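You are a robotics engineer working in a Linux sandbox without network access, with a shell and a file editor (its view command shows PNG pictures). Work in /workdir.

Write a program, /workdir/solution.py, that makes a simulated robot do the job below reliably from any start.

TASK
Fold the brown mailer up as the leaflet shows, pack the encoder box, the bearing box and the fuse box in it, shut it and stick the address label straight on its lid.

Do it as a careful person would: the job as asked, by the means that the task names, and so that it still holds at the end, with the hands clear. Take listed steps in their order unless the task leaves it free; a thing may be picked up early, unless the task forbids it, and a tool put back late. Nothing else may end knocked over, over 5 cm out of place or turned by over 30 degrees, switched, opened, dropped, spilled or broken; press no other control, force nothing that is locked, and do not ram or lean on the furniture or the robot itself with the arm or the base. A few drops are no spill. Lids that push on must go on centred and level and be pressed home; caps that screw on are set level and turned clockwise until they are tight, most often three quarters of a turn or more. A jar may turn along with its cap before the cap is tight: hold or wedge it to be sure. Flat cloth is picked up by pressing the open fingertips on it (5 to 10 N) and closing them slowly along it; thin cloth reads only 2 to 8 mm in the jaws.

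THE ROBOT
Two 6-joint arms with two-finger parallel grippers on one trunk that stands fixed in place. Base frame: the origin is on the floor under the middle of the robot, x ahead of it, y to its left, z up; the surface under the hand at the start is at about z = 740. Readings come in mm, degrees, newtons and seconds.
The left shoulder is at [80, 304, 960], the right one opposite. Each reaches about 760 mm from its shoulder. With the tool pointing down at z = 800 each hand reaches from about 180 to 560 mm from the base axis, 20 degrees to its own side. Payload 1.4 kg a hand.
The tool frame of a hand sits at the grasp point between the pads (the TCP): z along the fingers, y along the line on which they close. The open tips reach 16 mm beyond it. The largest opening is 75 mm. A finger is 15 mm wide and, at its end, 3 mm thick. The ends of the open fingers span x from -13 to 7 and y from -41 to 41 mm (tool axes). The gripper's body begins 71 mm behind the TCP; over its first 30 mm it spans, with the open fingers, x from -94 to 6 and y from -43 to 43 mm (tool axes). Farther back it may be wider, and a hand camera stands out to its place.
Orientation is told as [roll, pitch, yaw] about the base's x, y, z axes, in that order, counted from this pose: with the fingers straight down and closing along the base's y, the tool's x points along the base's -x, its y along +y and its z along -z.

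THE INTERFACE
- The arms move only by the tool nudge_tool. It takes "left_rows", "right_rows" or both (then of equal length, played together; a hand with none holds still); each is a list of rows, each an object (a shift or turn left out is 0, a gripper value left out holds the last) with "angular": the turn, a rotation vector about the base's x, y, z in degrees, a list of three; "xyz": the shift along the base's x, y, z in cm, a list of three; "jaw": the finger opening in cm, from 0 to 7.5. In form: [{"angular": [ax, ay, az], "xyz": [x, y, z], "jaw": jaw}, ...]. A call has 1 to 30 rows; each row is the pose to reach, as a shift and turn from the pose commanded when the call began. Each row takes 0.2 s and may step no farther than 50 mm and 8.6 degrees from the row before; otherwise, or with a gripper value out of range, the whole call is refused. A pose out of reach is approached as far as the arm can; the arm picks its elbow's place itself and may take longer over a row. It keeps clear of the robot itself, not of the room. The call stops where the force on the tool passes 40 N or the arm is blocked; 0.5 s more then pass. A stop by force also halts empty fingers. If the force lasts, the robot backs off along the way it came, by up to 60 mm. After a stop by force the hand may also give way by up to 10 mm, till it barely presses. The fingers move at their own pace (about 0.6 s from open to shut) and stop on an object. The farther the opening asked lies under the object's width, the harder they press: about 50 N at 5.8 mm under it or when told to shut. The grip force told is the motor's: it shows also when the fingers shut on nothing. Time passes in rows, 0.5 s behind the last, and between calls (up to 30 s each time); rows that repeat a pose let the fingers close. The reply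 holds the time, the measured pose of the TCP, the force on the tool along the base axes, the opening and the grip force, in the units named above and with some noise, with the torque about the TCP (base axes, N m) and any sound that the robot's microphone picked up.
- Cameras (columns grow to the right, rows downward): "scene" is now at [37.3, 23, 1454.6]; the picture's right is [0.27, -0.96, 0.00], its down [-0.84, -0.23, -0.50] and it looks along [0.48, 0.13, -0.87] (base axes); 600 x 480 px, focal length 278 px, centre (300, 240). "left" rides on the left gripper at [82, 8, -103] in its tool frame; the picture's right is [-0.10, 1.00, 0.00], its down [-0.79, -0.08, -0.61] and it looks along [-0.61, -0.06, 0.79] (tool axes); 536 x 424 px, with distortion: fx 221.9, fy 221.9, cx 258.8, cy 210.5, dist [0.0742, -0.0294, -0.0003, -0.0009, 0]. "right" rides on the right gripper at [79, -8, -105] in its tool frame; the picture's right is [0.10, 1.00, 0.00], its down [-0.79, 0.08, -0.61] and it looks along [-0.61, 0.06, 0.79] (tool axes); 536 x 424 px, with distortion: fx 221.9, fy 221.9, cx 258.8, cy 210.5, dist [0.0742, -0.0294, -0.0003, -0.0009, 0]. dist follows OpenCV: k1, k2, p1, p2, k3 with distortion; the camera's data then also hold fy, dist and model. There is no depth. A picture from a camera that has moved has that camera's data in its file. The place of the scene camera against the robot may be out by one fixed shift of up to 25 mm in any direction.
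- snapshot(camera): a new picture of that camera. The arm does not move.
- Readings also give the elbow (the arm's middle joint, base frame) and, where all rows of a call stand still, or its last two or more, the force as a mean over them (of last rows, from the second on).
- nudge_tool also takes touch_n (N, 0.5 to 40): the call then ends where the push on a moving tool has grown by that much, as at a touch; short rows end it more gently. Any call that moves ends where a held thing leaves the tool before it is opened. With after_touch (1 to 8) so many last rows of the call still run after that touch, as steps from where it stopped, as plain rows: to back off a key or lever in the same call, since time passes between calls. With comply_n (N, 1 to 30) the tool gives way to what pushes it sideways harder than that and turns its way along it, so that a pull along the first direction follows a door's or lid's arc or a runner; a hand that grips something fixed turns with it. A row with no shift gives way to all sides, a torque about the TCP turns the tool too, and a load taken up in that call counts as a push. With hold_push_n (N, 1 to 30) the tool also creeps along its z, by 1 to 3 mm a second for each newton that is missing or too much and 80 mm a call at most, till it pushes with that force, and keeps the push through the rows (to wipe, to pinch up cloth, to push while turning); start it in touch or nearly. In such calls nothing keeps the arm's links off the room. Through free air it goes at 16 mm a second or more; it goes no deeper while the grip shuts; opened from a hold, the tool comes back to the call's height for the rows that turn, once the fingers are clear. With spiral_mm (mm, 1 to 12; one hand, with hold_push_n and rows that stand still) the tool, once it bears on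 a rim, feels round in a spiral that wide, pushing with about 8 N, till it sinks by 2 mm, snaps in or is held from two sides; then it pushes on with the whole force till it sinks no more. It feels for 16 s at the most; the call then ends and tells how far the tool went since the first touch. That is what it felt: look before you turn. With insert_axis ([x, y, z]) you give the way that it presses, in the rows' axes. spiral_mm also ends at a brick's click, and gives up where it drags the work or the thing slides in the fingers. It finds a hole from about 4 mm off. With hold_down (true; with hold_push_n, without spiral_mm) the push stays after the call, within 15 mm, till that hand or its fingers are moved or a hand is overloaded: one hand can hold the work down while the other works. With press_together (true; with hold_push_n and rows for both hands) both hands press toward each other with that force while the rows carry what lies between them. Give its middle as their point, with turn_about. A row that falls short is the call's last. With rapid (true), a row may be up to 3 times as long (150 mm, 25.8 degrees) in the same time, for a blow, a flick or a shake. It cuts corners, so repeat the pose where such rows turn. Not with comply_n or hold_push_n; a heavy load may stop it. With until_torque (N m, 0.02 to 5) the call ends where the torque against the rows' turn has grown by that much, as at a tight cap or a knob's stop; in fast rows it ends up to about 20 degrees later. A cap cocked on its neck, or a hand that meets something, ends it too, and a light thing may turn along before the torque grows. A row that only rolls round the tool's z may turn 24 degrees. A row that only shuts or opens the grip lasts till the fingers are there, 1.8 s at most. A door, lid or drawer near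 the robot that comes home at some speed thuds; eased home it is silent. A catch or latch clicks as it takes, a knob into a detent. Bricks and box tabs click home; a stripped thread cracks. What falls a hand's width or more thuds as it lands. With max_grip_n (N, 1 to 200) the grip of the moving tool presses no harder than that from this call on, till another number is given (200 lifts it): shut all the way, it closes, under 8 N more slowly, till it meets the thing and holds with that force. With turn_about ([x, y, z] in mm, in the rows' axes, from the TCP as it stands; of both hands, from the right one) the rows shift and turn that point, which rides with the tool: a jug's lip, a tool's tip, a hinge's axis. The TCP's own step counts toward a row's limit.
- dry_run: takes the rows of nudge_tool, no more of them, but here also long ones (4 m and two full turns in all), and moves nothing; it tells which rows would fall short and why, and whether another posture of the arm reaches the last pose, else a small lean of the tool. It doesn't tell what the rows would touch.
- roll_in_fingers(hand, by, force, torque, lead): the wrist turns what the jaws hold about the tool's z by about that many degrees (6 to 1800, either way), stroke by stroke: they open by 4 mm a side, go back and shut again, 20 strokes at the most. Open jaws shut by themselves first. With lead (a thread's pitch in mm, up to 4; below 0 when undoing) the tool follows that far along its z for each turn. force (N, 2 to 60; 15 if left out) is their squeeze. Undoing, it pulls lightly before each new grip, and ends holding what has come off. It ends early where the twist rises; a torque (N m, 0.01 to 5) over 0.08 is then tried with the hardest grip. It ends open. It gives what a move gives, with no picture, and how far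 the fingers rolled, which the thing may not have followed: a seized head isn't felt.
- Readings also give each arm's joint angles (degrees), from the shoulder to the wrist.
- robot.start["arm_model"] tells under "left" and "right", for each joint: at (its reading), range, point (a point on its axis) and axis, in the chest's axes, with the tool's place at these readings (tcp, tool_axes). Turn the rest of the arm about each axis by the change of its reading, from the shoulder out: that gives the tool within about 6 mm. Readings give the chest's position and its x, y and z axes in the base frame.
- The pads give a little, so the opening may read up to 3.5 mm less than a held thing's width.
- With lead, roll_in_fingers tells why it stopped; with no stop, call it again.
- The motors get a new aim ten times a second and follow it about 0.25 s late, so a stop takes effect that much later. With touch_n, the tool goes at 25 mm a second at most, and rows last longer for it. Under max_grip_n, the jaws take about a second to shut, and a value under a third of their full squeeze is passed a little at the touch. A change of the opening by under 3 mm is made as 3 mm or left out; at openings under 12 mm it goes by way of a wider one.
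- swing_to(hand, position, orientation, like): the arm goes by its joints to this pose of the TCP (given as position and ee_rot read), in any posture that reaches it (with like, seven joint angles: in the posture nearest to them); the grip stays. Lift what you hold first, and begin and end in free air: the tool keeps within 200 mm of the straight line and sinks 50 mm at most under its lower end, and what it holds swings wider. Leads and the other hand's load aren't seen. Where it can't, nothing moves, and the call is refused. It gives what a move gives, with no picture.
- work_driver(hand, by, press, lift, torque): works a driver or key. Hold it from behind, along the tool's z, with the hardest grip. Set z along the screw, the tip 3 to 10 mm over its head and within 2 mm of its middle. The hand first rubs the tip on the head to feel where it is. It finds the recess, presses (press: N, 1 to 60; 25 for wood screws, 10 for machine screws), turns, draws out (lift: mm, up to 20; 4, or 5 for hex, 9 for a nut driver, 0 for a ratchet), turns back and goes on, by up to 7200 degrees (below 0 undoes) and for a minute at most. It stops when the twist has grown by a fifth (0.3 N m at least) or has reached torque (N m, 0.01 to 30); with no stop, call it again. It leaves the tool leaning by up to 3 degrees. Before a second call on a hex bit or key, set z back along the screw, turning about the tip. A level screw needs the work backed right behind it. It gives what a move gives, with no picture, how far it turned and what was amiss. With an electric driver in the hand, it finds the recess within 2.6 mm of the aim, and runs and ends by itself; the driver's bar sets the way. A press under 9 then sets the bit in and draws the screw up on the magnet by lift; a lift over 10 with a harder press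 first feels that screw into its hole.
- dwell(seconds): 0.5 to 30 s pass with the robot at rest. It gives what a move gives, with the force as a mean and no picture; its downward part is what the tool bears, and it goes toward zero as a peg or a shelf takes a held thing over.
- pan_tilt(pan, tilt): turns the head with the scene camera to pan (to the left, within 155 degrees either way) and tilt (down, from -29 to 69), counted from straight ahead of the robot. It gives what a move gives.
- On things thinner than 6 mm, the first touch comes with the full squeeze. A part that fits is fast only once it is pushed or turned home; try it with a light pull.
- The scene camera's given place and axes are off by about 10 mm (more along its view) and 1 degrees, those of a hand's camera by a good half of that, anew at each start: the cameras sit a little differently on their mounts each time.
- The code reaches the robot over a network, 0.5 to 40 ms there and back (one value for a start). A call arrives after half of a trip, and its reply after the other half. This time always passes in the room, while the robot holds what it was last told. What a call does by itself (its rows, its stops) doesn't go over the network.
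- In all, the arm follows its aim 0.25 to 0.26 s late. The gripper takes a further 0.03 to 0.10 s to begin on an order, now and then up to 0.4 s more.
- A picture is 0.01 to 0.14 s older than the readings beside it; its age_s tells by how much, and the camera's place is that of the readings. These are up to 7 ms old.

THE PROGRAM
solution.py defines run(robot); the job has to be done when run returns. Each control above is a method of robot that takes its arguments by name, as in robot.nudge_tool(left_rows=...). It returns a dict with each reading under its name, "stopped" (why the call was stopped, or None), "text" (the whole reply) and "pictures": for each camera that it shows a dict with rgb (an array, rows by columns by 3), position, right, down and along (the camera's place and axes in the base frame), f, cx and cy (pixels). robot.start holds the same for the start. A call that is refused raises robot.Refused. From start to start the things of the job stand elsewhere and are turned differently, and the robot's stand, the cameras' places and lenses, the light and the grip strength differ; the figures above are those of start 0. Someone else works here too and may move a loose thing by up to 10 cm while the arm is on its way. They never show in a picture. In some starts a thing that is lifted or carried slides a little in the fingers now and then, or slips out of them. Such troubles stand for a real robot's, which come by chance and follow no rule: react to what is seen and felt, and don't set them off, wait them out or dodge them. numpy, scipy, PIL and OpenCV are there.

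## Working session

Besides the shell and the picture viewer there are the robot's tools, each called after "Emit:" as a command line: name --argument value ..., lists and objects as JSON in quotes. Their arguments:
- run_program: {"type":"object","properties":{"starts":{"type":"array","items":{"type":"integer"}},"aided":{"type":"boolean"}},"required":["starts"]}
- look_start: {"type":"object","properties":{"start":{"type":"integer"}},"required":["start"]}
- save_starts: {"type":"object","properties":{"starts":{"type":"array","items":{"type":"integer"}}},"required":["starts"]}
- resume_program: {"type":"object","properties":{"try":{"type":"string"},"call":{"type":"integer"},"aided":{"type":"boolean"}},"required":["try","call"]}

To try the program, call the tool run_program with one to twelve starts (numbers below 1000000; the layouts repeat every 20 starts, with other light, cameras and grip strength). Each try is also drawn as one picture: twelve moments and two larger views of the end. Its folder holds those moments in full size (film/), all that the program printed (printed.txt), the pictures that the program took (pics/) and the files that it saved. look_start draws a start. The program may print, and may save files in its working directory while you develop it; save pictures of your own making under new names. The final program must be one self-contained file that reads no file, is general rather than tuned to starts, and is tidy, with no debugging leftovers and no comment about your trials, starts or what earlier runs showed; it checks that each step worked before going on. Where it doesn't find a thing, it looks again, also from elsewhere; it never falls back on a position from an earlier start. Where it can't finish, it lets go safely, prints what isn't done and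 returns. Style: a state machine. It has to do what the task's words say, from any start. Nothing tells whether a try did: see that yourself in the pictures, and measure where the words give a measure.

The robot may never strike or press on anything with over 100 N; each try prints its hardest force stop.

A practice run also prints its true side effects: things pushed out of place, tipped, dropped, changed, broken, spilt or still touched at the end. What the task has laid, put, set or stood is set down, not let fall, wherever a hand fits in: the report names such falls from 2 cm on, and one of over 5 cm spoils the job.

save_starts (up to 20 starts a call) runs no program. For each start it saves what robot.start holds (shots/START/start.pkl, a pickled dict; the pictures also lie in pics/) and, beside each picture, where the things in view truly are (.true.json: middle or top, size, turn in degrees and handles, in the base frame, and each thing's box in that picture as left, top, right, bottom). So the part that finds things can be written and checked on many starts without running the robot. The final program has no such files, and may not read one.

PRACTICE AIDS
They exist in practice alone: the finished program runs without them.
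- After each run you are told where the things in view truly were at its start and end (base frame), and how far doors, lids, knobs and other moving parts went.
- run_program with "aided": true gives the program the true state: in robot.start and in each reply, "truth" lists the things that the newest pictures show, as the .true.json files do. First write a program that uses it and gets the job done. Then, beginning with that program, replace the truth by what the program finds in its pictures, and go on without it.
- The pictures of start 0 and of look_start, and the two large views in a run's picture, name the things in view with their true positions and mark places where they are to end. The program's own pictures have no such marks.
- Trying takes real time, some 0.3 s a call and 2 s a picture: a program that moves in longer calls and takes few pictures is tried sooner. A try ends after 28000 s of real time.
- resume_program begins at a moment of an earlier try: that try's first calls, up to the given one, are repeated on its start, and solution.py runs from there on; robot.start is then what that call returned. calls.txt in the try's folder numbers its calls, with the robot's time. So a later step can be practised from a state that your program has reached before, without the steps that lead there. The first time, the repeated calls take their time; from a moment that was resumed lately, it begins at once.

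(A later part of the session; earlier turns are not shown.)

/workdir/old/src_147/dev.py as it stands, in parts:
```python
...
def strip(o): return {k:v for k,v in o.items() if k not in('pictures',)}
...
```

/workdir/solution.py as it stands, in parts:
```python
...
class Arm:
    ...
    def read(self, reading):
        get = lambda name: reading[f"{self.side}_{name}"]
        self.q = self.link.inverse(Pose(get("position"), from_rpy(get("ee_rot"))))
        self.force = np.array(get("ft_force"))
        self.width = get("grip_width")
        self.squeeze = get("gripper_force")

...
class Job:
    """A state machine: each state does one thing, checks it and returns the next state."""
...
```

```bash
cd /workdir; cat src/i_job.py
```

```text
# ------------------------------------------------------------------- the job

class Work:
    """A piece of work on the mailer: the place that suits it, how it is done, how it leaves the creases, and its test.

    An outcome gives (angle, spread) for each crease that changes; mishaps are the outcomes of its known failures."""

    def __init__(self, name, home, act, outcome=(), done=None, mishaps=()):
        self.name, self.home, self.act, self.done = name, np.array(home, float), act, done
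        self.outcome, self.mishaps = dict(outcome), mishaps

    def after(self, mailer, outcome=None):
        outcome = self.outcome if outcome is None else outcome
        return mailer.bent({name: angle for name, (angle, _) in outcome.items() if angle is not None})

    def guesses(self, mailer):
        """How the mailer may look afterwards: as it should, after a mishap, or unchanged."""
        spreads = lambda outcome: {name: spread for name, (_, spread) in (self.outcome | outcome).items()}
        return [Guess(self.after(mailer, outcome), spreads(outcome)) for outcome in (self.outcome, *self.mishaps, {})]


def side_works(s):
    name, home = SIDES[s > 0], (405, 85, 90 * s)
    ears = lambda angle, spread: {("ear", s, e): (angle, spread) for e in (-1, 1)}
    chain = lambda *angles: {(part, s): each for part, each in zip(("outer", "top", "inner"), angles)}
    walls = {FRONT: (None, 5), BACK: (None, 5)}
    return [
        Work(f"turn the {name} ears in", home, functools.partial(prepare_side, s=s), {**ears(53, 14), ("inner", s): (14, 6), **walls},
             lambda m: min(m["ear", s, -1], m["ear", s, 1]) >= EAR_TURNED and m["inner", s] >= CRACKED),
        Work(f"roll the {name} side in", home, functools.partial(roll_side, s=s), {**chain((88, 3), (86, 2), (94, 2)), **ears(88, 1), **walls},
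             lambda m: m.locked(s),
             [{**chain((48, 14), (top, 16), (inner, 16)), **ears(58, 8), **walls} for top, inner in ((85, 25), (45, 50), (10, 20))])]


FLAT, OPEN = (375, 55, 0), (375, 50, -50)
SQUARE = {(part, s): (90, 0) for part in ("outer", "top", "inner") for s in (-1, 1)}
WINGS = {("wing", s): (None, 4) for s in (-1, 1)}
FOLDS = [
    Work("crack the tuck flap", FLAT, functools.partial(crack, flap="tuck"), {"tuck": (19, 7)}, lambda m: m["tuck"] > 10),
    Work("crack the front wall", FLAT, functools.partial(crack, flap=FRONT), {FRONT: (17, 7)}, lambda m: m[FRONT] > 10),
    Work("raise the back wall", FLAT, raise_back, {BACK: (58, 12), "lid": (1, 8), "tuck": (None, 5)}, lambda m: m[BACK] > 38,
         [{BACK: (1, 8), "lid": (60, 15), "tuck": (None, 10)}]),
    Work("raise the front wall", FLAT, raise_front, {FRONT: (53, 10), BACK: (None, 3)}, lambda m: m[FRONT] > 38),
    *side_works(-1), *side_works(1),
    Work("set the walls upright", FLAT, set_walls, {FRONT: (87, 6), BACK: (90, 5), "lid": (2, 4), **SQUARE},
         lambda m: m[BACK] > 85 and m[FRONT] > 74),
    *[Work(f"fold the {SIDES[s > 0]} wing", (380, 55, -87), functools.partial(fold_wing, s=s),
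           {("wing", s): (92, 7), "lid": (0, 7), FRONT: (90, 3)}, lambda m, s=s: m["wing", s] > 85) for s in (1, -1)],
    Work("open the lid", OPEN, open_lid, {"lid": (-38, 10), "tuck": (None, 6), **WINGS}, lambda m: m["lid"] < -25),
    Work("bend the tuck flap", OPEN, bend_tuck, {"lid": (-57, 7), "tuck": (64, 9), **WINGS},
         lambda m: m["lid"] < -47 and m["tuck"] > 57)]
SHUT = {"lid": (91, 3), "tuck": (88, 1), ("wing", -1): (90, 1), ("wing", 1): (90, 1)}
NOT_SHUT = [{"lid": (lid, 10), "tuck": (tuck, 10)} for lid, tuck in ((70, 104), (43, 60), (0, 78), (-35, 80))]
SHUT_LID = Work("shut the lid", OPEN, shut, SHUT, lambda m: m["lid"] > 65 or (m["lid"] > 45 and m["tuck"] > 95), NOT_SHUT)
PRESS_LID = Work("press the lid home", OPEN, press_lid, SHUT, lambda m: m["lid"] > 81, NOT_SHUT[:2])
LIFT_LID = Work("lift the lid", OPEN, lift_lid, {"lid": (-5, 14), "tuck": (70, 10), **WINGS}, lambda m: m["lid"] < 15)
FAVOUR = 25.0       # the merit by which a mishap must fit better than the outcome that is expected
WORK_ZONE = np.array([380.0, 85.0])
PACK_LEANS = (18, 15, 22, 26, 30)
CALIBRATION_VIEWS = [(0, 0, 0, 290), (-45, 0, -25, 230), (-100, 15, 0, 290), (-90, -30, -15, 200), (-20, -35, 0, 230),
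                     (30, 0, -15, 260), (0, -10, 10, 190)]          # yaw, two tilts and the distance

STATES = ("survey", "calibrate", "clear", "centre", "fold", "pack", "shut", "peel", "stick", "smooth")


class Job:
    """A state machine: each state does one thing, checks it and returns the next state."""

    MOST_TRIES = 8

    def __init__(self, robot):
        self.rig = Rig(robot)
        self.troubles = Trouble, robot.Refused, ValueError, IndexError, cv2.error
        self.state, self.fold_number, self.tries = "survey", 0, collections.Counter()
        self.sightings, self.views, self.packed, self.shunned, self.handled = [], [], [], [], set()
        self.unsure = self.taken_at = self.label_hand = None

    def run(self):
        while self.state != "done":
            step = self.state, self.fold_number, len(self.packed)
            self.rig.attempt = self.tries[step]
            self.tries[step] += 1
            if self.tries[step] > self.MOST_TRIES:
                return self.give_up()
            try:
                self.state = getattr(self, self.state)()
            except self.troubles as trouble:
                print(f"{self.state}: {trouble}")
                self.recover()
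        with contextlib.suppress(*self.troubles):
            self.park()
        print("The mailer is folded, packed, shut and labelled.")

    # ---- states

    def survey(self):
        rig = self.rig
        rig.play({arm: line(arm.goal, parked(arm), jaw=75) for arm in rig.arms.values()})
        rig.take(rig.robot.pan_tilt(pan=0, tilt=(60, 52, 68)[self.tries["survey", 0, 0] % 3 - 1]))
        view = rig.overview()
        rig.white = view.table_colour(np.array([440, 0, TABLE]), (130, 450))
        view.balance(rig.white)
        blank = find_blank(view)
        if not blank:
            raise Trouble("the mailer is not to be seen")
        rig.mailer = Fit([view], blank, doubts(8, 4)).mailer
        self.map_table(view)
        return "calibrate"

    def calibrate(self):
        self.sight_blank()
        self.map_table(self.rig.overview())
        return "clear"

    def clear(self):
        """Puts the boxes that lie in the way, or badly for packing, aside."""
        for name in sorted(GOODS, key=lambda name: np.linalg.norm(self.find_box(name).place[:2] - WORK_ZONE), reverse=True):
            self.put_aside(name)
        return "centre"

    def centre(self):
        """Brings the blank into the arms' best reach and calibrates them once more there."""
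        before = self.rig.mailer.place
        self.bring(FOLDS)
        if np.abs(self.rig.mailer.place - before).max() > 20:
            self.sight_blank()
        return "fold"

    def fold(self):
        work = FOLDS[self.fold_number]
        if not work.done(self.rig.mailer):
            self.bring(FOLDS[self.fold_number:])
            self.perform(work)
        self.fold_number += 1
        return "fold" if self.fold_number < len(FOLDS) else "pack"

    def pack(self):
        rig, name = self.rig, list(GOODS)[len(self.packed)]
        level = sum(GOODS[other][2] for other in self.packed)
        if name in rig.table.boxes or not self.lies_inside(name, level):
            self.put_in(name, level)
        self.packed.append(name)
        return "pack" if len(self.packed) < len(GOODS) else "shut"

    def put_in(self, name, level):
        rig = self.rig
        work = lambda grip: Work("pack", OPEN, functools.partial(pack, grip=grip, width=GOODS[name][1], level=level))
        self.bring([work(box_grip(PACK_LEANS[0], 8)), self.closing()], REGRIP * (4 if level else 2))
        grips = [box_grip(lean, 8) for lean in PACK_LEANS]
        grips = [grip for grip in grips if work_cost(rig, work(grip).act, rig.mailer, rig.mailer.place[None])[0] < HOPELESS]
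        if not self.box_poses(self.flat_box(name), grips):
            self.put_aside(name)
        grip = self.pick(name, grips)
        self.observe([rig.right])
        work(grip).act(rig, rig.mailer)
        self.watch([Guess(rig.mailer, {"lid": 3, "tuck": 2, ("wing", -1): 4, ("wing", 1): 4})])
        if not self.lies_inside(name, level):
            raise Trouble(f"the {name} is not in the mailer")

    def shut(self):
        if not SHUT_LID.done(self.rig.mailer):
            if not LIFT_LID.done(self.rig.mailer):
                self.perform(LIFT_LID)
            for s in (-1, 1):
                if self.rig.mailer["wing", s] > 96.5:
                    work = Work("ease the wing", OPEN, functools.partial(ease_wing, s=s), {("wing", s): (89, 6)})
                    self.bring([work])
                    self.perform(work)
            self.bring([self.closing()])
            self.perform(SHUT_LID)
        self.perform(PRESS_LID)
        return "peel"

    def peel(self):
        self.observe([])
        self.label_hand = self.label_side()
        take_label(self.rig, self.sight_label(self.label_hand), self.label_hand)
        return "stick"

    def stick(self):
        """Sees how the label sits in the fingers and lays it on the lid."""
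        rig, side = self.rig, self.label_hand
        if not len(rig.right.load):
            return "smooth"
        self.observe([])
        rig.reach(rig.right, over_lid(rig.mailer, side), settle=1)
        tool = rig.right.pose
        held = tool * held_label(side)
        rig.reach(rig.left, vantage(rig, rig.left, held.p, facing(rig.mailer.place[2] - 50, 0), 230), 75, settle=2)
        seen = find_label_near(rig.look(rig.left), held)
        if seen:
            rig.go(rig.left, rig.left.goal.shifted(-50 * rig.left.goal.R[:, 2]))
        elif self.label_left_behind():
            return "peel"
        elif not rig.attempt:
            raise Trouble("the label is not seen in the fingers")
        lay_label(rig, rig.mailer, side, held_label(side) * seen.inv() * tool if seen else Pose())
        return "smooth"

    def smooth(self):
        rig = self.rig
        self.watch()
        middle = rig.mailer.pose * Pose([*LABEL_AT, LID_TOP])
        seen = [pose for view in self.views if (pose := find_label_near(view, middle))]
        if not seen and self.label_left_behind():
            return "peel"
        if not seen:
            raise Trouble("the label is not on the lid")
        self.park(rig.right)
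        smooth_label(rig, rig.mailer, rig.mailer.pose.inv()(np.mean([pose.p for pose in seen], 0))[:2])
        return "done"

    # ---- seeing

    def map_table(self, view):
        boxes = {name: box for name in GOODS if (box := find_box(view, name))}
        label = find_label(view)
        if not label:
            raise Trouble("the label is not to be seen")
        self.rig.table = Table(view, self.rig.mailer, label, boxes)

    def sight_blank(self):
        """Calibrates the arms and the scene camera by views of the flat blank."""
        rig, views = self.rig, []
        self.park()
        blank = self.fitted([rig.overview()], [Guess(rig.mailer)]).mailer
        for arm in rig.arms.values():
            s, own = -arm.link.sign, []
            for yaw, roll, pitch, distance in CALIBRATION_VIEWS:
                axes = turn([roll * s, pitch, 0]) @ turn(Z * s * yaw) @ FINGERS_DOWN
                rig.reach(arm, vantage(rig, arm, blank.pose([0, 30, 0]), axes, distance), 75, settle=2)
                own.append(rig.look(arm))
            self.park(arm)
            if not self.sightings:
                arm.white = np.median([view.table_colour(blank.pose.p, (250, 250)) for view in own], 0)
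                for view in own:
                    view.balance(arm.white)
            views += [(arm, view) for view in own]
        overview = rig.overview()
        rig.mailer = self.fitted([overview], [Guess(blank)]).mailer
        if np.abs(rig.mailer.place - blank.place).max() > 4:
            raise Trouble("the mailer was moved meanwhile")
        for doubt in ((12, 4), (4, 1))[bool(self.sightings):]:
            fresh = []
            for arm, view in views:
                view.pose, view.doubt = arm.camera(view.joints, arm.errors), np.repeat(doubt, 3).astype(float)
                fresh.append(Sighting(arm, view, blank))
            fresh = [sighting for sighting in fresh if sighting.sound]
            if min(sum(sighting.arm is arm for sighting in fresh) for arm in rig.arms.values()) < 3:
                raise Trouble("the hands' cameras see too little of the blank")
            blank = calibrate(list(rig.arms.values()), self.sightings + fresh)
        self.sightings += fresh
        overview.doubt = np.repeat((6, 0.4) if rig.head else (15, 1.0), 3)
        rig.mailer, rig.head = blank, Fit([overview], blank, doubts()).views[0].pose

    def fitted(self, views, guesses, shift=3.0):
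        """The best fit from some guesses, the first being favoured; if none suits the pictures, from farther afield."""
        for widen in (1, 12):
            far = min(shift * widen, 45)
            fits = [Fit(views, mailer, doubts(far, far / 2.8, bent_creases(mailer) | spreads)) for mailer, spreads in guesses]
            fit = max(fits, key=lambda fit: fit.merit + FAVOUR * (fit is fits[0]))
            if fit.agreeing > 0.7 * fit.expected:
                return fit
        if fit.agreeing < 0.5 * fit.expected:
            raise Trouble("the mailer does not look as it should")
        return fit

    def observe(self, arms, guesses=None, shift=3.0):
        """Finds the mailer anew, and the loose boxes too."""
        rig = self.rig
        overview = rig.overview()
        self.views = [rig.look(arm) for arm in arms] + [overview]
        rig.mailer = self.fitted(self.views, guesses or [Guess(rig.mailer)], shift).mailer
        boxes = {name: find_box(overview, name, Block(box.size, box.place)) or box for name, box in rig.table.boxes.items()}
        rig.table.update(rig.table.label, boxes)

    def still_there(self, arm):
        """Tells by a glance from where a hand is whether the mailer lies as it was last seen."""
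        rig = self.rig
        seen = rig.glance(Guess(rig.mailer), [arm])
        if seen and np.abs(seen.place - rig.mailer.place).max() < 7:
            rig.mailer = seen
        return rig.mailer is seen

    def watch(self, guesses=None, shift=3.0):
        """Takes the free hands to where they see the mailer from either side, and observes it."""
        rig = self.rig
        arms = [arm for arm in rig.arms.values() if not len(arm.load)]
        middle = rig.mailer.locate(CORNERS, CORNER_PANEL).mean(0)
        for arm in sorted(arms, key=lambda arm: arm.goal.p[2]):
            rig.reach(arm, vantage(rig, arm, middle, facing(63 * arm.link.sign, 27), 380), settle=1)
            if arm.stopped:
                rig.resync(arm)
        self.observe(arms, guesses, shift)

    def search(self, arm, finder, centres):
        """Looks for a thing with the scene camera, then with a hand's from place to place."""
        rig = self.rig
        self.park()
        if found := finder(rig.overview()):
            return found
        for centre in centres:
            heading = np.degrees(np.arctan2(*(centre - arm.link.root[:2])[::-1]))
            rig.reach(arm, vantage(rig, arm, np.r_[centre, TABLE], facing(heading, 5), 300), settle=2)
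            if found := finder(rig.look(arm)):
                return found
        raise Trouble("a thing is nowhere to be seen")

    def find_box(self, name, anew=False):
        table = self.rig.table
        if anew or name not in table.boxes:
            centres = np.array([(x, y) for y in (300, 100, 480) for x in (270, 450, 600)], float)
            finder = lambda view: find_box(view, name, None, table if name in self.handled else None)
            table.update(table.label, table.boxes | {name: self.search(self.rig.left, finder, centres)})
        return table.boxes[name]

    def flat_box(self, name, anew=False):
        """A box, laid flat first if it has tumbled."""
        rig, box = self.rig, self.find_box(name, anew)
        for _ in range(3):
            if box.flat:
                return box
            heading = np.degrees(np.arctan2(*(box.pose.p - rig.left.link.root)[1::-1]))
            axes = turn(28 * box.pose.R[:, 0]) @ facing(heading, 5)
            rig.reach(rig.left, vantage(rig, rig.left, box.pose.p, axes, 240), 75, settle=2)
            box = find_box(rig.look(rig.left), name, Block(box.size, box.place), rig.table) or box
            if not box.flat:
                topple_box(rig, Block(box.size, box.place))
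                box = self.find_box(name, True)
        raise Trouble(f"the {name} does not lie flat")

    def find_label(self):
        table = self.rig.table
        centres = np.array([(x, y) for y in (-300, -480, -130) for x in (350, 550)], float)
        table.update(self.search(self.rig.right, find_label, centres), table.boxes)
        return table.label

    def sight_label(self, side):
        """The label as the right hand sees it from close by, at the height at which it feels the feeder's top."""
        rig, arm = self.rig, self.rig.right
        for _ in range(3):
            label = self.find_label()
            pose = label.pose * label_grip(40, side)
            rig.reach(arm, pose.shifted(-70 * pose.R[:, 2]), 60, settle=2)
            view = rig.look(arm)
            seen = find_label(view)
            if seen and np.linalg.norm((seen.pose.p - label.pose.p)[:2]) < 25:
                spots = [seen.pose([43 * s, 20, 0]) for s in (-1, 1)]
                level = feel_level(rig, arm, max(spots, key=lambda spot: arm.spare(Pose(spot, pose.R) * Pose(-TIP))), pose.R)
                return Block(LABEL, (*view.on_level(view.project(seen.pose.p), level)[:2], seen.place[2]), level)
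        raise Trouble("the label is not where it was seen")

    def label_left_behind(self):
        """Tells whether the label is still on its feeder, and so not in the fingers."""
        rig = self.rig
        self.park()
        label = find_label(rig.overview())
        if label and np.linalg.norm(label.pose.p - rig.table.label.pose.p) < 120:
            rig.right.load = np.zeros((0, 3))
            return True
        return False

    def lies_inside(self, name, level):
        rig = self.rig
        stack = rig.mailer.pose(STACK + Z * level)
        expected = Block(GOODS[name], (*stack[:2], rig.mailer.place[2]), stack[2])
        inside = lambda box: box and (np.abs(rig.mailer.pose.inv()(box.pose.p)[:2]) < (60, 38)).all()
        if any(inside(find_box(view, name, expected)) for view in self.views):
            return True
        rig.reach(rig.left, vantage(rig, rig.left, stack, facing(rig.mailer.place[2], -5), 260), settle=2)
        return inside(find_box(rig.look(rig.left), name, expected, rig.table))

    # ---- moving things

    def park(self, *arms):
        for arm in arms or self.rig.arms.values():
            if np.linalg.norm(arm.goal.p - parked(arm).p) > 30:
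                self.rig.reach(arm, parked(arm))

    def place_cost(self, works, places):
        """How badly places suit the first work, and a little how they suit those that could follow there."""
        rig, first, mailer = self.rig, works[0], self.rig.mailer
        off = places - first.home
        near = np.abs(wrap(off[:, 2])) < 36
        cost = np.where(near, 1.5 * np.linalg.norm(off[:, :2], axis=1) + 10 * np.abs(wrap(off[:, 2])), 10 * HOPELESS)
        for name, place in self.shunned:
            cost += (name == first.name) * 5 * REGRIP * np.exp(-apart(places, place, 35, 18) ** 2)
        for work in works:
            if abs(work.home[2] - first.home[2]) > 10:
                break
            more = work_cost(rig, work.act, mailer, places[near])
            mailer = work.after(mailer)
            more += shape_cost(rig.table, mailer, places[near])
            cost[near] += more if work is first else np.minimum(more, 4 * REGRIP)
        return cost

    def bring(self, works, bearable=2 * REGRIP):
        """Moves the mailer, grip by grip, to where the works go well."""
        rig = self.rig
        for _ in range(12):
            mailer = rig.mailer
            here = (self.place_cost(works, mailer.place[None]) + shape_cost(rig.table, mailer, mailer.place[None]))[0]
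            if here < bearable:
                return
            cost, grip, places = way_to(rig, mailer, self.place_cost(works, PLACES))
            worth = grip and here > cost + REGRIP / 2 and (here > HOPELESS / 3 or apart(places, mailer.place, 11, 6).max() > 1)
            if worth and isinstance(grip, WallGrip):
                self.park(rig.other(grip.arm))
            place = grip.slide(mailer, places) if worth else None
            if place is None:
                if here >= HOPELESS:
                    raise Trouble(f"there is no place to {works[0].name}")
                return
            rig.mailer = Mailer(place, mailer.angles)
            self.watch([Guess(rig.mailer, {FRONT: 6, BACK: 5} if mailer[FRONT] > 32 else {})], 10)
            if here < HOPELESS / 3 and apart(rig.mailer.place, mailer.place, 4, 2) < 1:
                return
        raise Trouble("the mailer does not come into place")

    def approach(self, work):
        """Parks an arm that a work doesn't need, and takes the first that it does to its start; returns that one."""
        rig, sketch = self.rig, Sketch(work.act, self.rig.mailer)
        side, pose, jaw = sketch.first
        arm = rig.arms[side]
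        if not getattr(sketch, rig.other(arm).side).steps:
            self.park(rig.other(arm))
        rig.reach(arm, pose, jaw, settle=1)
        return arm

    def perform(self, work):
        """Does a work where the mailer lies, and sees whether it came out right."""
        rig, before = self.rig, self.rig.mailer
        if not self.still_there(self.approach(work)):
            self.watch(shift=12)
            if np.abs(rig.mailer.place - before.place).max() > 12:
                raise Trouble("the mailer has been moved")
            self.approach(work)
        before = rig.mailer
        self.unsure = work.guesses(before)
        try:
            work.act(rig, before)
        except OutOfReach:
            self.shunned.append((work.name, before.place))
            raise
        rig.mailer = work.after(rig.mailer)
        self.watch(work.guesses(Mailer(rig.mailer.place, before.angles)), 6)
        self.unsure = None
        if work.done and not work.done(rig.mailer):
            raise Trouble(f"failed to {work.name}")

    def box_poses(self, box, grips, spare=3.5):
        """The grips by which the left hand can lift a box, each with the tool's pose; those over other things come last."""
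        arm, ends = self.rig.left, (box.pose, box.pose * Pose(R=turn(Z * 180)))
        poses = [(grip, end * grip) for grip in grips for end in ends]
        poses = [(grip, pose) for grip, pose in poses if min(arm.spare(pose), arm.spare(pose.shifted(60 * Z))) > spare]
        return sorted(poses, key=lambda each: self.rig.table.clutter[cell_of(each[1](HAND))].min() < 0)

    def pick(self, name, grips):
        """Lifts a box, after a close look at it, by the first of some grips that can; returns the grip."""
        rig, arm = self.rig, self.rig.left
        for _ in range(4):
            box = self.flat_box(name)
            if not (poses := self.box_poses(box, grips)):
                break
            grip, pose = poses[0]
            rig.reach(arm, pose.shifted(60 * Z), 75, settle=2)
            seen = find_box(rig.look(arm), name, Block(box.size, box.place), rig.table if name in self.handled else None)
            if not seen:
                self.find_box(name, True)
                continue
            others = {other: each for other, each in rig.table.boxes.items() if other != name}
            rig.table.update(rig.table.label, others | {name: seen})
            if seen.flat and np.linalg.norm(seen.pose.p - box.pose.p) < 15 and (poses := self.box_poses(seen, [grip], 2)):
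                rig.table.update(rig.table.label, others)
                self.handled.add(name)
                self.taken_at = min((each for _, each in poses), key=lambda each: np.linalg.norm(each.minus(pose)))
                take_box(rig, seen, self.taken_at)
                return grip
        raise Trouble(f"the {name} cannot be taken")

    def spot_for(self, name, grip):
        """The best place for a box to wait that a grip reaches, and by how much it beats the box's own."""
        rig, box, table = self.rig, self.find_box(name), self.rig.table
        spots = np.mgrid[250:640:15, 150:620:15].reshape(2, -1).T.astype(float)
        radial = np.degrees(np.arctan2(*(spots - rig.left.link.root[:2]).T[::-1]))
        places = np.vstack([box.place, box.place + [0, 0, 180], np.c_[spots, radial]])
        rim = placed(places, np.mgrid[-1:1:3j, -1:1:3j, 0:1].reshape(3, -1).T * (box.size + [0, 30, 0]) / 2 + Z * TABLE)
        boxes = table.boxes
        table.update(table.label, {other: each for other, each in boxes.items() if other != name})
        room = table.clearance(rim).min(1)
        table.update(table.label, boxes)
        off_card = cdist(places[:, :2], rig.mailer.locate(SKIN, SKIN_PANEL)[:, :2]).min(1) - 60
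        spare = lambda grip: reach_left(rig.left, [grip.shifted(Z * (TABLE + up)) for up in (0, 60)], places)
        crowding = lambda grip: shortfall(least(lambda points: table.clutter[cell_of(points)], places, grip(HAND)), 20)
        packing = box_grip(PACK_LEANS[0], 8)
        cost = (np.maximum(410 - np.linalg.norm(places[:, :2] - WORK_ZONE, axis=1), 0) + 50 * np.minimum(crowding(packing), 3)
                + 300 * (shortfall(spare(packing) - 3, 6) + shortfall(table.support(rim).min(1), 20)))
        cost[2:] += (40 + 300 * (shortfall(room, 20) + shortfall(off_card, 20) + crowding(grip)) + HOPELESS * (spare(grip) < 4))[2:]
        return places[2 + cost[2:].argmin()], cost[:2].min() - cost[2:].min()

    def put_aside(self, name):
        """Moves a box to a better place to wait, if there is one."""
        rig = self.rig
        grips = [box_grip(lean, 5) for lean in (10, 20, 0, -10, 30, -20, 38, -30, -38, 45)]
        for attempt in range(3):
            if poses := self.box_poses(self.flat_box(name, attempt > 0), grips):
                break
            pull_box(rig, self.find_box(name))
        else:
            raise Trouble(f"the {name} is out of reach")
        place, gain = self.spot_for(name, poses[0][0])
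        if gain > 0:
            spot = Block(GOODS[name], place)
            grip = self.pick(name, [grip for grip in grips if self.box_poses(spot, [grip])])
            pose = self.box_poses(spot, [grip])[0][1]
            rig.reach(rig.left, pose.shifted(45 * Z))
            leave_box(rig, pose.shifted(-3 * Z), spot.size[1], 22, 55)
            rig.table.update(rig.table.label, rig.table.boxes | {name: spot})

    def label_side(self):
        """The side of the right hand's camera with which it can both take and lay the label."""
        rig = self.rig

        def cost(side):
            pose = rig.table.label.pose * label_grip(40, side)
            spare = min(rig.right.margin(pose), rig.right.margin(pose.shifted(-70 * pose.R[:, 2])))
            laying = functools.partial(lay_label, camera_side=side)
            return work_cost(rig, laying, rig.mailer, rig.mailer.place[None])[0] + 4000 * shortfall(spare, 7)

        return min((-1, 1), key=cost)

    def closing(self):
        """All that is done once the mailer is shut and can no longer be moved."""
        side = self.label_side()

        def act(rig, mailer):
            shut(rig, mailer)
            press_lid(rig, mailer)
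            lay_label(rig, mailer, side)
            smooth_label(rig, mailer)

        return Work("shut and label it", OPEN, act)

    # ---- when things go wrong

    def free_hands(self):
        """Lets go of the mailer and draws the hands back from it; a box in the hand goes back to where it lay."""
        rig, left = self.rig, self.rig.left
        if left.width < 30:
            left.load = np.zeros((0, 3))
        wider = lambda arm: (arm.width > 0.3) * (20 if arm.pose(TIP)[2] < TABLE + WALL + 12 else 75)
        low = {arm: None if len(arm.load) else min(arm.width + wider(arm), 75)
               for arm in rig.arms.values() if arm.pose.p[2] < TABLE + 190}
        for up, ahead, back in ((45, 0, 25), (50, 0, 0), (25, 25, 0)):
            for arm, width in list(low.items()):
                pose = arm.pose
                steps = [Step(pose, width)] * 2 + line(pose, pose.shifted(up * Z + ahead * X - back * pose.R[:, 2]), mm=12)
                with contextlib.suppress(*self.troubles):
                    rig.play({arm: steps}, **({} if len(arm.load) else {"max_grip_n": 200}))
                    del low[arm]
        if len(left.load):
            rig.reach(left, self.taken_at.shifted(40 * Z))
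            leave_box(rig, self.taken_at, left.width, 20, 55)

    def recover(self):
        """Frees the hands and finds the mailer again."""
        if self.rig.head:
            with contextlib.suppress(*self.troubles):
                self.free_hands()
                self.watch(self.unsure, 12)
                self.unsure = None

    def give_up(self):
        """Leaves the hands clear and tells what is left to do."""
        with contextlib.suppress(*self.troubles):
            self.free_hands()
            self.park()
        left = [work.name for work in FOLDS[self.fold_number:]] + [f"pack the {name}" for name in GOODS if name not in self.packed]
        left += ["shut the lid"] * (STATES.index(self.state) <= STATES.index("shut")) + ["stick the label on"]
        print(f"Gave up in the state '{self.state}'. Not done: {', '.join(left)}.")


def run(robot):
    Job(robot).run()
```

```bash
cd /workdir; cat > /tmp/p.py <<'EOF'
import glob
doc='''"""Folds a mailer, packs three boxes in it, shuts it and labels its lid.

The mailer is a model of hinged panels that is fitted to the cameras' pictures before and after each piece of work.
The arms' errors are calibrated on the flat blank, and the mailer is slid to wherever they reach the next creases best.
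Lengths are in mm, angles in degrees and forces in N. The state machine is the class Job.
"""
'''
for i,f in enumerate(sorted(glob.glob('src/[a-z]_*.py'))):
    t=open(f).read().strip('\n')+'\n'
    if i==0:
        if not t.startswith('"""'): t=doc+t
    else: t='\n\n'+t
    open(f,'w').write(t)
EOF
python3 /tmp/p.py
cat > final.sh <<'EOF'
#!/bin/bash
cd /workdir; cat src/[a-z]_*.py > solution.py; python3 -m py_compile solution.py
EOF
chmod +x final.sh; ./final.sh
cat > /tmp/unused.py <<'EOF'
import ast,re,collections
src=open('/workdir/solution.py').read()
tree=ast.parse(src)
uses=collections.Counter()
for n in ast.walk(tree):
    if isinstance(n,ast.Name) and isinstance(n.ctx,ast.Load): uses[n.id]+=1
    if isinstance(n,ast.Attribute) and isinstance(n.ctx,ast.Load): uses[n.attr]+=1
    if isinstance(n,ast.Constant) and isinstance(n.value,str): uses[n.value]+=1
for n in ast.walk(tree):
    if isinstance(n,(ast.FunctionDef,ast.ClassDef)) and not uses[n.name] and not n.name.startswith('__'): print('def',n.name,n.lineno)
    if isinstance(n,ast.Name) and isinstance(n.ctx,ast.Store) and not uses[n.id] and n.id!='_': print('name',n.id,n.lineno)
    if isinstance(n,ast.Attribute) and isinstance(n.ctx,ast.Store) and not uses[n.attr]: print('attr',n.attr,n.lineno)
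    if isinstance(n,(ast.Import,ast.ImportFrom)):
        for a in n.names:
            if not uses[(a.asname or a.name).split('.')[0]]: print('import',a.name)
for f in ast.walk(tree):
    if isinstance(f,ast.FunctionDef):
        loads={n.id for n in ast.walk(f) if isinstance(n,ast.Name) and isinstance(n.ctx,ast.Load)}
        for n in ast.walk(f):
            if isinstance(n,ast.Name) and isinstance(n.ctx,ast.Store) and n.id not in loads and n.id!='_': print('local',f.name,n.id,n.lineno)
        for a in f.args.args:
            if a.arg not in loads and a.arg not in('self',): print('arg',f.name,a.arg,f.lineno)
EOF
python3 /tmp/unused.py; awk 'length>130 {print FILENAME": "FNR": "length}' src/[a-z]_*.py; wc solution.py; grep -n "open(\|print(\|truth\|pickle\|np.load\|imwrite" solution.py
```

```text
name INNER_END 685
attr squeeze 277
arg reach settle 1913
arg play settle 1917
arg leave mailer 2090
src/a_geom.py: 212: 151
src/a_geom.py: 221: 138
src/f_work.py: 331: 136
src/f_work.py: 353: 132
src/f_work.py: 461: 134
src/g_scene.py: 75: 138
src/g_scene.py: 122: 145
src/i_job.py: 30: 134
src/i_job.py: 32: 143
src/i_job.py: 34: 133
src/i_job.py: 500: 132
src/i_job.py: 580: 131
  2766  17200 137857 solution.py
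2270:                print(f"{self.state}: {trouble}")
2274:        print("The mailer is folded, packed, shut and labelled.")
2762:        print(f"Gave up in the state '{self.state}'. Not done: {', '.join(left)}.")
```

```bash
cd /workdir; grep -n "INNER_END\|squeeze" solution.py; sed -n '200,221p' src/a_geom.py; sed -n '329,333p;351,355p;459,462p' src/f_work.py; sed -n '73,77p;120,124p' src/g_scene.py; sed -n 2085,2095p solution.py; grep -n "\.leave(" solution.py
```

```text
277:        self.squeeze = get("gripper_force")
685:EAR_HINGE, WING_HINGE, INNER_HINGE, INNER_END = 85.0, 77.0, 168.1, 239.5

def segment_gap(a, b, points):
    along = np.clip((points - a) @ (b - a) / ((b - a) @ (b - a)), 0, 1)
    return np.linalg.norm(points - a - along[:, None] * (b - a), axis=1)


def hand_cloud(width):
    """Points all over the hand."""
    parts = hand_parts(width)
    return np.vstack([((part[:, None] + part) / 2)[np.triu_indices(len(part))] for part in parts])


BULK = np.array([(x, s * y, z) for x, y, z in ((-9, 34, -6), (-6, 48, -57), (-75, 39, -64), (83, 8, -123)) for s in (-1, 1)] + [(-34, 0, -173)], float)
BULK_RADII = np.array([23, 23, 24, 24, 33, 33, 19, 19, 36])         # balls around the hand that the robot keeps off itself
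SHELF = 156, 428, 858                                                # how far the plate that bears the arms reaches


def trunk_gap(bulk):
    """How far a hand, given by its BULK points along the last axis but one, keeps off the robot's shelf and shoulders."""
    x, y, z = np.moveaxis(bulk, -1, 0)
    outside = lambda *beyond: np.linalg.norm(np.maximum(beyond, 0), axis=0) + np.minimum(np.max(beyond, 0), 0)
    shelf, shoulder = outside(x - SHELF[0], np.abs(y) - SHELF[1], z - SHELF[2]), outside(np.hypot(x - 60, np.abs(y) - 300) - 62, z - 1000)
    rig.reach(left, start.shifted(mailer.pose.R @ [0, 70, 0]), 0)
    rig.go(left, start, mm=15)
    rig.play({left: [on(1, a, 3) for a in np.linspace(mailer["wall", 1], 78, 5)] + [on(1, 85, push) for push in (3, 5, 7, 8.5, 10)]}, 2)
    rig.play({left: [on(1, 90, 1), on(1, 90)]}, 1)
    let_go(rig, right, 30)
    def behind(angle, give, radius, back, out, gap, push):
        frame = mailer.bent({"lid": mailer["lid"] + give, ("wing", s): angle}).frame(("wing", s))
        return touch(frame, (s * (WING_HINGE + radius), LID_HINGE + 48), leaning(mailer, back, s * out, -s * X), gap=gap, push=push)

    over = [(0, 0, 48, 6, 40, 20, 0), (0, 0, 48, 6, 40, 0, 0), (25, 8, 49, 4, 42, 0, 1.8), (65, 5, 49, 0, 44, 0, 1.8),

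    rig.reach(rig.left, on(mailer["lid"], 35).pose, 0)
    rig.play({rig.left: [on(mailer["lid"], gap) for gap in (25, 15, 7)] + [on(a, push=2) for a in np.linspace(mailer["lid"], 91, 4)]})
    rig.play({rig.left: [on(91, push=push) for push in (4, 6, 8, 10)]}, 2)
            blurred = cv2.GaussianBlur(contrast, (0, 0), 0.3 + step * view.f[0] / np.linalg.norm(sight) / 2)
            for _ in range(4):
                tries = [best] + [Block(self.size, best.place + step * way[:3], best.level + step * way[3]) for way in np.r_[ways, -ways]]
                best = max(tries, key=lambda block: block.edge(view, blurred)[0] - (abs(block.level - self.level) > 12))
                if best is tries[0]:

    sizes = [size, size[[0, 2, 1]]] if table else [size]
    box = max((box for size in sizes for box in blocks_seen(view, contrast, size, near.level if near else TABLE, near)), key=merit, default=None)
    if not box or merit(box) < 0.2:
        return None
        return good

    def take(self, mailer):
        take_wall(self.rig, self.arm, mailer.pose * self.pose)

    def leave(self, mailer):
        leave_wall(self.rig, self.arm)

    def slide(self, mailer, places):
        self.take(mailer)
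        track = [Mailer(place).pose * self.pose for place in places]
2098:        self.leave(Mailer(places[-1], mailer.angles))
```

```bash
cd /workdir; cat src/b_motion.py
```

```text
# -------------------------------------------------------------------- motion

PLAY = np.array([0.42, 0.6, 0.95, 1.27, 1.03, 0.82])     # degrees by which friction holds each joint back
PLAY_PER_LOAD = np.array([0.0, 0.1, 0.0, 0.0, 0.0, 0.0])
DROOP = np.array([0.0, -0.25, -0.08, 0.0, 0.0, 0.0])
STIFFNESS = np.array([80.0, 80, 80, 10, 10, 10])         # N m per radian
BACKLASH = np.array([0.18, 0.01, 0.0, 0.02, 0.06, 0.03])
FLEX = 0.07                                              # the links' give, as a share of the motors'
SAG = np.array([0.0, 0.06, 0.03, 0.35, 0.5, 0.1])        # degrees per N m of the arm's own weight
MASSES = np.array([1.5, 1.0, 0.45, 0.4, 0.75])
MOST_STRAIN = 80.0                                       # mm by which a command may lie beyond what the hand touches
ROW_MM, ROW_DEG, ROW_JOINT_DEG, MAX_ROWS = 48.0, 8.3, 12.0, 30

# What calibration finds for each arm: joint offsets, the shift and turn of its root, those of its camera.
USUAL_ERRORS = np.r_[np.zeros(10), -0.93, np.zeros(7)]
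ERROR_SPREAD = np.r_[1, 0.4, 0.4, 4, 2, 4, 15, 8, 8, 0.25, 0.25, 0.25, 5, 5, 5, 0.5, 0.5, 0.5]


class Trouble(Exception):
    """Something went wrong that looking again and trying anew may mend."""


class OutOfReach(Trouble):
    """The robot would not go as far as it was told."""


class Step:
    """One row of a hand's path: true pose, opening (mm) and the force (N) to press with."""

    def __init__(self, pose, jaw=None, push=None):
        self.pose, self.jaw, self.push = pose, jaw, np.zeros(3) if push is None else push


class Arm:
    def __init__(self, side, reading):
        self.side = side
        self.link = Linkage(side)
        self.errors = USUAL_ERRORS.copy()
        self.read(reading)
        self.command = self.link.forward(self.q)
        self.mount = self.command.inv() * View(reading["pictures"][side]).pose
        self.white = np.ones(3)
        self.load = np.zeros((0, 3))        # points on what the hand carries, in its tool's axes
        self.heading, self.stopped = np.zeros(6), False
        self.goal = self.pose
        self.jaw = self.width

    def read(self, reading):
        get = lambda name: reading[f"{self.side}_{name}"]
        self.q = self.link.inverse(Pose(get("position"), from_rpy(get("ee_rot"))))
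        self.force = np.array(get("ft_force"))
        self.width = get("grip_width")
        self.squeeze = get("gripper_force")

    def weight(self, q):
        """The torque (N m) of the arm's own weight at each joint."""
        pose, points, axes = self.link.chain(q)
        centres = np.vstack([(points[1:5] + points[2:]) / 2, pose([-35, 0, -95])])
        torques = np.cross((centres - points[:, None]) / 1000, -9.81 * Z) @ axes[..., None]
        return np.triu(torques[..., 0], -1) @ MASSES

    def root(self, errors):
        R = turn(errors[9:12])
        return Pose(self.link.root + errors[6:9] - R @ self.link.root, R)

    def tool(self, joints, errors):
        return self.root(errors) * self.link.forward(joints + errors[:6])

    def camera(self, joints, errors):
        return self.tool(joints, errors) * self.mount.nudged(errors[12:])

    @property
    def joints(self):
        """The joint readings with what the gears and links give way."""
        lead = self.link.inverse(self.command) - self.q
        return self.q + SAG * self.weight(self.q) - BACKLASH * np.clip(lead / PLAY, -1, 1) - FLEX * lead

    @property
    def pose(self):
        return self.tool(self.joints, self.errors)

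    def joints_for(self, pose):
        q = self.link.inverse(self.root(self.errors).inv() * pose) - self.errors[:6]
        return q - SAG * self.weight(q)

    def margin(self, pose):
        """Degrees left to the nearest joint limit, for a pose or a stack of poses; below zero it is out of reach."""
        root = self.root(self.errors).inv()
        q = self.link.inverse(Pose(root(pose.p), root.R @ pose.R)) - self.errors[:6]
        return np.minimum(q - JOINT_MIN, JOINT_MAX - q).min(-1)

    def spare(self, pose):
        """Like the margin, with every five millimetres between the hand and the trunk counted as a degree."""
        return min(self.margin(pose), trunk_gap(self.link.forward(self.joints_for(pose))(BULK)) / 5)

    def solids(self):
        """The hand and the forearm as convex clouds of points."""
        pose, spine = self.pose, self.link.spine(self.q)
        cube = np.array([(x, y, z) for x in (-1, 1) for y in (-1, 1) for z in (-1, 1)]) * 42
        links = [np.vstack([a + cube, b + cube]) for a, b in zip(spine, spine[1:])]
        return [pose(part) for part in hand_parts(round(self.width))] + links

    def rows_between(self, a, b):
        """How many rows it takes from one command to another, for the tool's step and the joints' pace."""
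        gap, swing = b.minus(a), np.abs(self.link.inverse(b) - self.link.inverse(a)).max()
        return int(max(np.linalg.norm(gap[:3]) / ROW_MM, np.linalg.norm(gap[3:]) / ROW_DEG, min(swing / ROW_JOINT_DEG, 6))) + 1

    def caught_up(self):
        return self.stopped or (np.abs(self.link.inverse(self.command) - DROOP - self.q) < 1.6 * PLAY + 0.5).all()

    def commands(self, steps):
        """Poses to command so that the joints, held back by friction, follow the steps.

        A push is lessened where its command would lie in the trunk, which the robot would refuse."""
        q, poses = self.q.copy(), []
        for step in steps:
            wanted = self.joints_for(step.pose)
            moving = np.abs(wanted - q) > 0.2
            self.heading = np.where(moving, np.sign(wanted - q), 0.7 * self.heading)
            q = np.where(moving, wanted, q)
            J = self.link.jacobian(wanted)
            torque = J.T @ step.push
            torque /= max(1, 1000 * np.linalg.norm(J @ (torque / STIFFNESS)) / MOST_STRAIN)
            play = PLAY + PLAY_PER_LOAD * np.abs(torque - self.weight(wanted))
            aim = wanted + DROOP + self.heading * (BACKLASH + (1 + FLEX) * play)
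            strain = (1 + FLEX) * np.degrees(torque / STIFFNESS)
            for share in (1, 0.85, 0.7, 0.55, 0.4):
                pose = self.link.forward(np.clip(aim + share * strain, JOINT_MIN + 0.5, JOINT_MAX - 0.5))
                if not step.push.any() or trunk_gap(pose(BULK)) > 10:
                    break
            poses.append(pose)
        return poses


def line(start, end, mm=40.0, deg=7.0, jaw=None, push=None):
    """Steps along a straight line."""
    d = end.minus(start)
    n = int(max(1, np.ceil(np.linalg.norm(d[:3]) / mm), np.ceil(np.linalg.norm(d[3:]) / deg)))
    return [Step(start.nudged(d * (i + 1) / n), jaw, push) for i in range(n)]


class Route:
    """The shortest way for a hand between two poses that keeps off the obstacles, by way of some trial poses.

    What is carried from one low pose to another stays low where it can, and goes round other things."""

    MARGIN = 20.0

    def __init__(self, arm, start, end, width, end_width, obstacles, table):
        self.arm, self.obstacles, self.table = arm, obstacles, table
        self.low = len(arm.load) > 0 and max(start.p[2], end.p[2]) < TABLE + 80
        self.ends = [(pose, w, min(self.gap(pose, w), self.MARGIN)) for pose, w in ((start, width), (end, end_width))]
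        nodes = [start, end] + [pose for pose in self.trials(start, end) if self.gap(pose, max(width, end_width)) > 5]
        places, axes = np.array([n.p for n in nodes]), np.array([n.R for n in nodes])
        angles = np.degrees(np.arccos(np.clip((np.einsum("aij,bij->ab", axes, axes) - 1) / 2, -1, 1)))
        cost = np.hypot(np.linalg.norm((places - places[:, None]) * [1, 1, 1 + 5 * self.low], axis=-1), 4 * angles) + 30
        known = set()
        while True:
            before, path = dijkstra(cost, indices=0, return_predecessors=True)[1], [1]
            while path[0]:
                path.insert(0, before[path[0]])
            fresh = set(zip(path, path[1:])) - known
            if not fresh or len(known) > 400:
                break
            for a, b in fresh:
                cost[a, b] += self.penalty(nodes[a], nodes[b], end_width if a else max(width, end_width * (b == 1)))
            known |= fresh
        self.poses = [nodes[i] for i in path]

    def trials(self, start, end):
        chance = np.random.default_rng(0)
        poses = [pose.shifted(way * far) for pose in (start, end) for way in (Z, -pose.R[:, 2]) for far in (45, 100, 170)]
        link = self.arm.link
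        first, last = (np.clip(link.inverse(pose), JOINT_MIN, JOINT_MAX) for pose in (start, end))
        for i, share in enumerate(chance.uniform(size=60 + 24 * self.low)):
            pose = Pose(start.toward(end, share).p + chance.normal(0, 90, 3), link.forward(first + share * (last - first)).R)
            pose.p[2] = chance.uniform(830, 1030) if i < 60 else max(start.p[2], end.p[2])
            poses.append(pose.nudged(np.r_[0, 0, 0, chance.normal(0, 10, 3) * (i < 60)]))
        return poses

    def gap(self, pose, width):
        """The least room around the hand, its load and the forearm; a joint near its limit counts as little room."""
        points, radii = self.obstacles[:, :3], self.obstacles[:, 3]
        spine = self.arm.link.spine(self.arm.link.inverse(pose))[1:]
        gaps = [segment_gap(a, b, points) - 36 for a, b in zip(spine, spine[1:])] + [hand_gap(pose, width, points)]
        hand = pose(np.vstack(hand_parts(round(width)) + [self.arm.load]))
        if len(self.arm.load):
            gaps.append(cdist(pose(self.arm.load), points).min(0))
        if self.low and pose.p[2] < TABLE + 80:
            hand = np.vstack([hand, pose(self.arm.load) * [1, 1, 0] + Z * (TABLE + CARD + self.MARGIN)])
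        return min((np.min(gaps, 0) - radii).min(), hand[:, 2].min() - TABLE - CARD, self.table.clearance(hand).min(),
                   trunk_gap(pose(BULK)) + self.MARGIN - 8, 5 * self.arm.margin(pose) + self.MARGIN)

    def penalty(self, a, b, width):
        for step in line(a, b, 20, 8)[::-1]:
            wanted = min([self.MARGIN] + [room + 0.2 * np.linalg.norm(step.pose.p - pose.p) for pose, _, room in self.ends])
            lack = wanted - 2 - self.gap(step.pose, width)
            if lack > 0:
                return 2000 + 100 * max(lack, *(wanted - self.gap(s.pose, width) for s in line(a, b, 45, 15)))
        return 0


class Rig:
    """Both arms, moved by true poses."""

    def __init__(self, robot):
        self.robot = robot
        self.arms = {side: Arm(side, robot.start) for side in SIDES}
        self.left, self.right = self.arms["left"], self.arms["right"]
        self.reply = robot.start
        self.mailer, self.table, self.clicks, self.attempt = None, None, 0, 0
        self.white, self.head = np.ones(3), None        # the scene camera's colour of the table, and its true pose

    def take(self, reply):
        self.reply = reply
        self.clicks += "heard: click" in reply["text"]
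        for arm in self.arms.values():
            arm.read(reply)

    def play(self, paths, settle=0, **options):
        """Runs {arm: steps} together, the shorter path waiting at its end, then rests for some rows."""
        count = max(len(steps) for steps in paths.values()) + settle
        tracks = {}
        for arm, steps in paths.items():
            aims = list(zip(arm.commands(steps), (step.jaw for step in steps)))
            tracks[arm] = [(arm.command, None)] + aims + aims[-1:] * (count - len(steps))
            arm.goal = steps[-1].pose
        rows = []
        for i in range(count):
            parts = max(arm.rows_between(track[i][0], track[i + 1][0]) for arm, track in tracks.items())
            for k in range(1, parts + 1):
                rows.append({arm: (track[i][0].toward(track[i + 1][0], k / parts), track[i + 1][1])
                             for arm, track in tracks.items()})
        while rows:
            done = self.send(rows[:MAX_ROWS], options)
            if not done:
                stop = self.reply["stopped"]
                raise Trouble(f"a move was cut short ({stop})") if stop else OutOfReach("a move fell short")
            rows = self.bridge(rows[done:])

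    def bridge(self, rows):
        """The rows, led in from where the hands are commanded now."""
        if not rows:
            return rows
        parts = max(arm.rows_between(arm.command, pose) for arm, (pose, _) in rows[0].items())
        return [{arm: (arm.command.toward(pose, k / parts), None) for arm, (pose, _) in rows[0].items()}
                for k in range(1, parts)] + rows

    def send(self, rows, options):
        """One call; returns how many rows are done, or 0 if it was stopped by anything but a giving grip."""
        arguments = dict(options)
        for arm in rows[0]:
            sent = arguments[f"{arm.side}_rows"] = []
            for row in rows:
                pose, jaw = row[arm]
                d = pose.minus(arm.command)
                sent.append({"xyz": (d[:3] / 10).tolist(), "angular": d[3:].tolist()})
                if jaw is not None:
                    sent[-1]["jaw"] = jaw / 10
                    arm.jaw = jaw
        self.take(self.robot.nudge_tool(**arguments))
        stop = self.reply["stopped"] or ""
        whole = not stop and "short" not in self.reply["text"]
        gave = re.search(r"row (\d+).*left the tool", stop)
        for arm in self.arms.values() if stop else rows[0]:
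            arm.command = rows[-1][arm][0] if whole else arm.link.forward(arm.q)
            arm.stopped |= not whole
            if not whole and not gave:
                arm.goal = arm.pose
        return len(rows) if whole else max(int(gave.group(1)) - 1, 1) if gave else 0

    def resync(self, arm):
        """After a stop the robot sets its own command: finds it again by rocking the joints in free air."""
        middle, misses = arm.link.inverse(arm.command), []
        for sway in (-2.5, 2.5):
            aim = middle + sway * np.array([0.5, -0.8, 1, -1, 1, 1])
            halfway = arm.command.toward(arm.link.forward(aim), 0.5)
            self.send([{arm: (pose, None)} for pose in [halfway] + [arm.link.forward(aim)] * 3], {})
            misses.append(arm.q + DROOP - aim)
        arm.command = arm.link.forward(aim + np.mean(misses, 0))
        arm.goal, arm.stopped = arm.pose, False

    def go(self, arm, pose, settle=0, **how):
        self.play({arm: line(arm.goal, pose, **how)}, settle)

    def wait(self, seconds):
        self.take(self.robot.dwell(seconds=seconds))

    def expect(self, arm, least, most):
        """Checks by their opening that the fingers hold what they should."""
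        if not least <= arm.width <= most:
            raise Trouble(f"the {arm.side} hand holds {arm.width:.0f} mm instead of {least:.0f} to {most:.0f}")

    def expect_at(self, arm, pose, within):
        if (off := np.linalg.norm(arm.pose.p - pose.p)) > within:
            raise Trouble(f"the {arm.side} hand is held up {off:.0f} mm from where it should be")

    def other(self, arm):
        return self.left if arm is self.right else self.right

    def obstacles(self, arm):
        """Points that a hand must keep off, each with a radius."""
        other = self.other(arm)
        spine = other.link.spine(other.q)
        links = np.vstack([np.linspace(a, b, 6) for a, b in zip(spine, spine[1:])])
        clouds = [(self.mailer.skin(), CARD / 2), (other.pose(hand_cloud(round(other.width))), 8), (links, 50)]
        return np.vstack([np.c_[cloud, np.full(len(cloud), radius)] for cloud, radius in clouds])

    def reach(self, arm, pose, jaw=None, settle=0):
        """Through free air to a pose."""
        width = arm.width if jaw is None else jaw
        ways = Route(arm, arm.goal, pose, arm.width, width, self.obstacles(arm), self.table).poses
        steps = line(*ways[:2]) if len(ways) > 2 else []
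        for a, b in list(zip(ways, ways[1:]))[len(ways) > 2:]:
            steps += [Step(a, jaw)] + line(a, b, jaw=jaw)
        self.play({arm: steps}, settle)

    def look(self, arm):
        """A picture from a hand's camera, placed by the calibration, with the arms masked out."""
        for _ in range(3):
            if not arm.caught_up():
                self.wait(0.6)
        view = View(self.robot.snapshot(camera=arm.side)["pictures"][arm.side], arm.white)
        view.pose, view.joints = arm.camera(arm.joints, arm.errors), arm.joints
        for solid in arm.solids()[:3] + self.other(arm).solids():
            view.hide(solid, 5)
        view.note_table(self.table)
        return view

    def overview(self):
        """A picture from the scene camera, with the arms masked out."""
        view = View(self.robot.snapshot(camera="scene")["pictures"]["scene"], self.white)
        if self.head:
            view.pose, view.doubt = self.head, np.repeat([3, 0.25], 3)
            view.note_table(self.table)
        for solid in self.left.solids() + self.right.solids():
            view.hide(solid, 3 if self.head else 10)
        return view

    def glance(self, guess, arms=(), shift=3.0):
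        """The mailer as the cameras show it from where they are, or None if it does not look like the guess."""
        views = [self.look(arm) for arm in arms] + [self.overview()]
        fit = Fit(views, guess.mailer, doubts(shift, 0.4 * shift, bent_creases(guess.mailer) | guess.spreads))
        return fit.mailer if fit.agreeing > 0.65 * fit.expected else None
```

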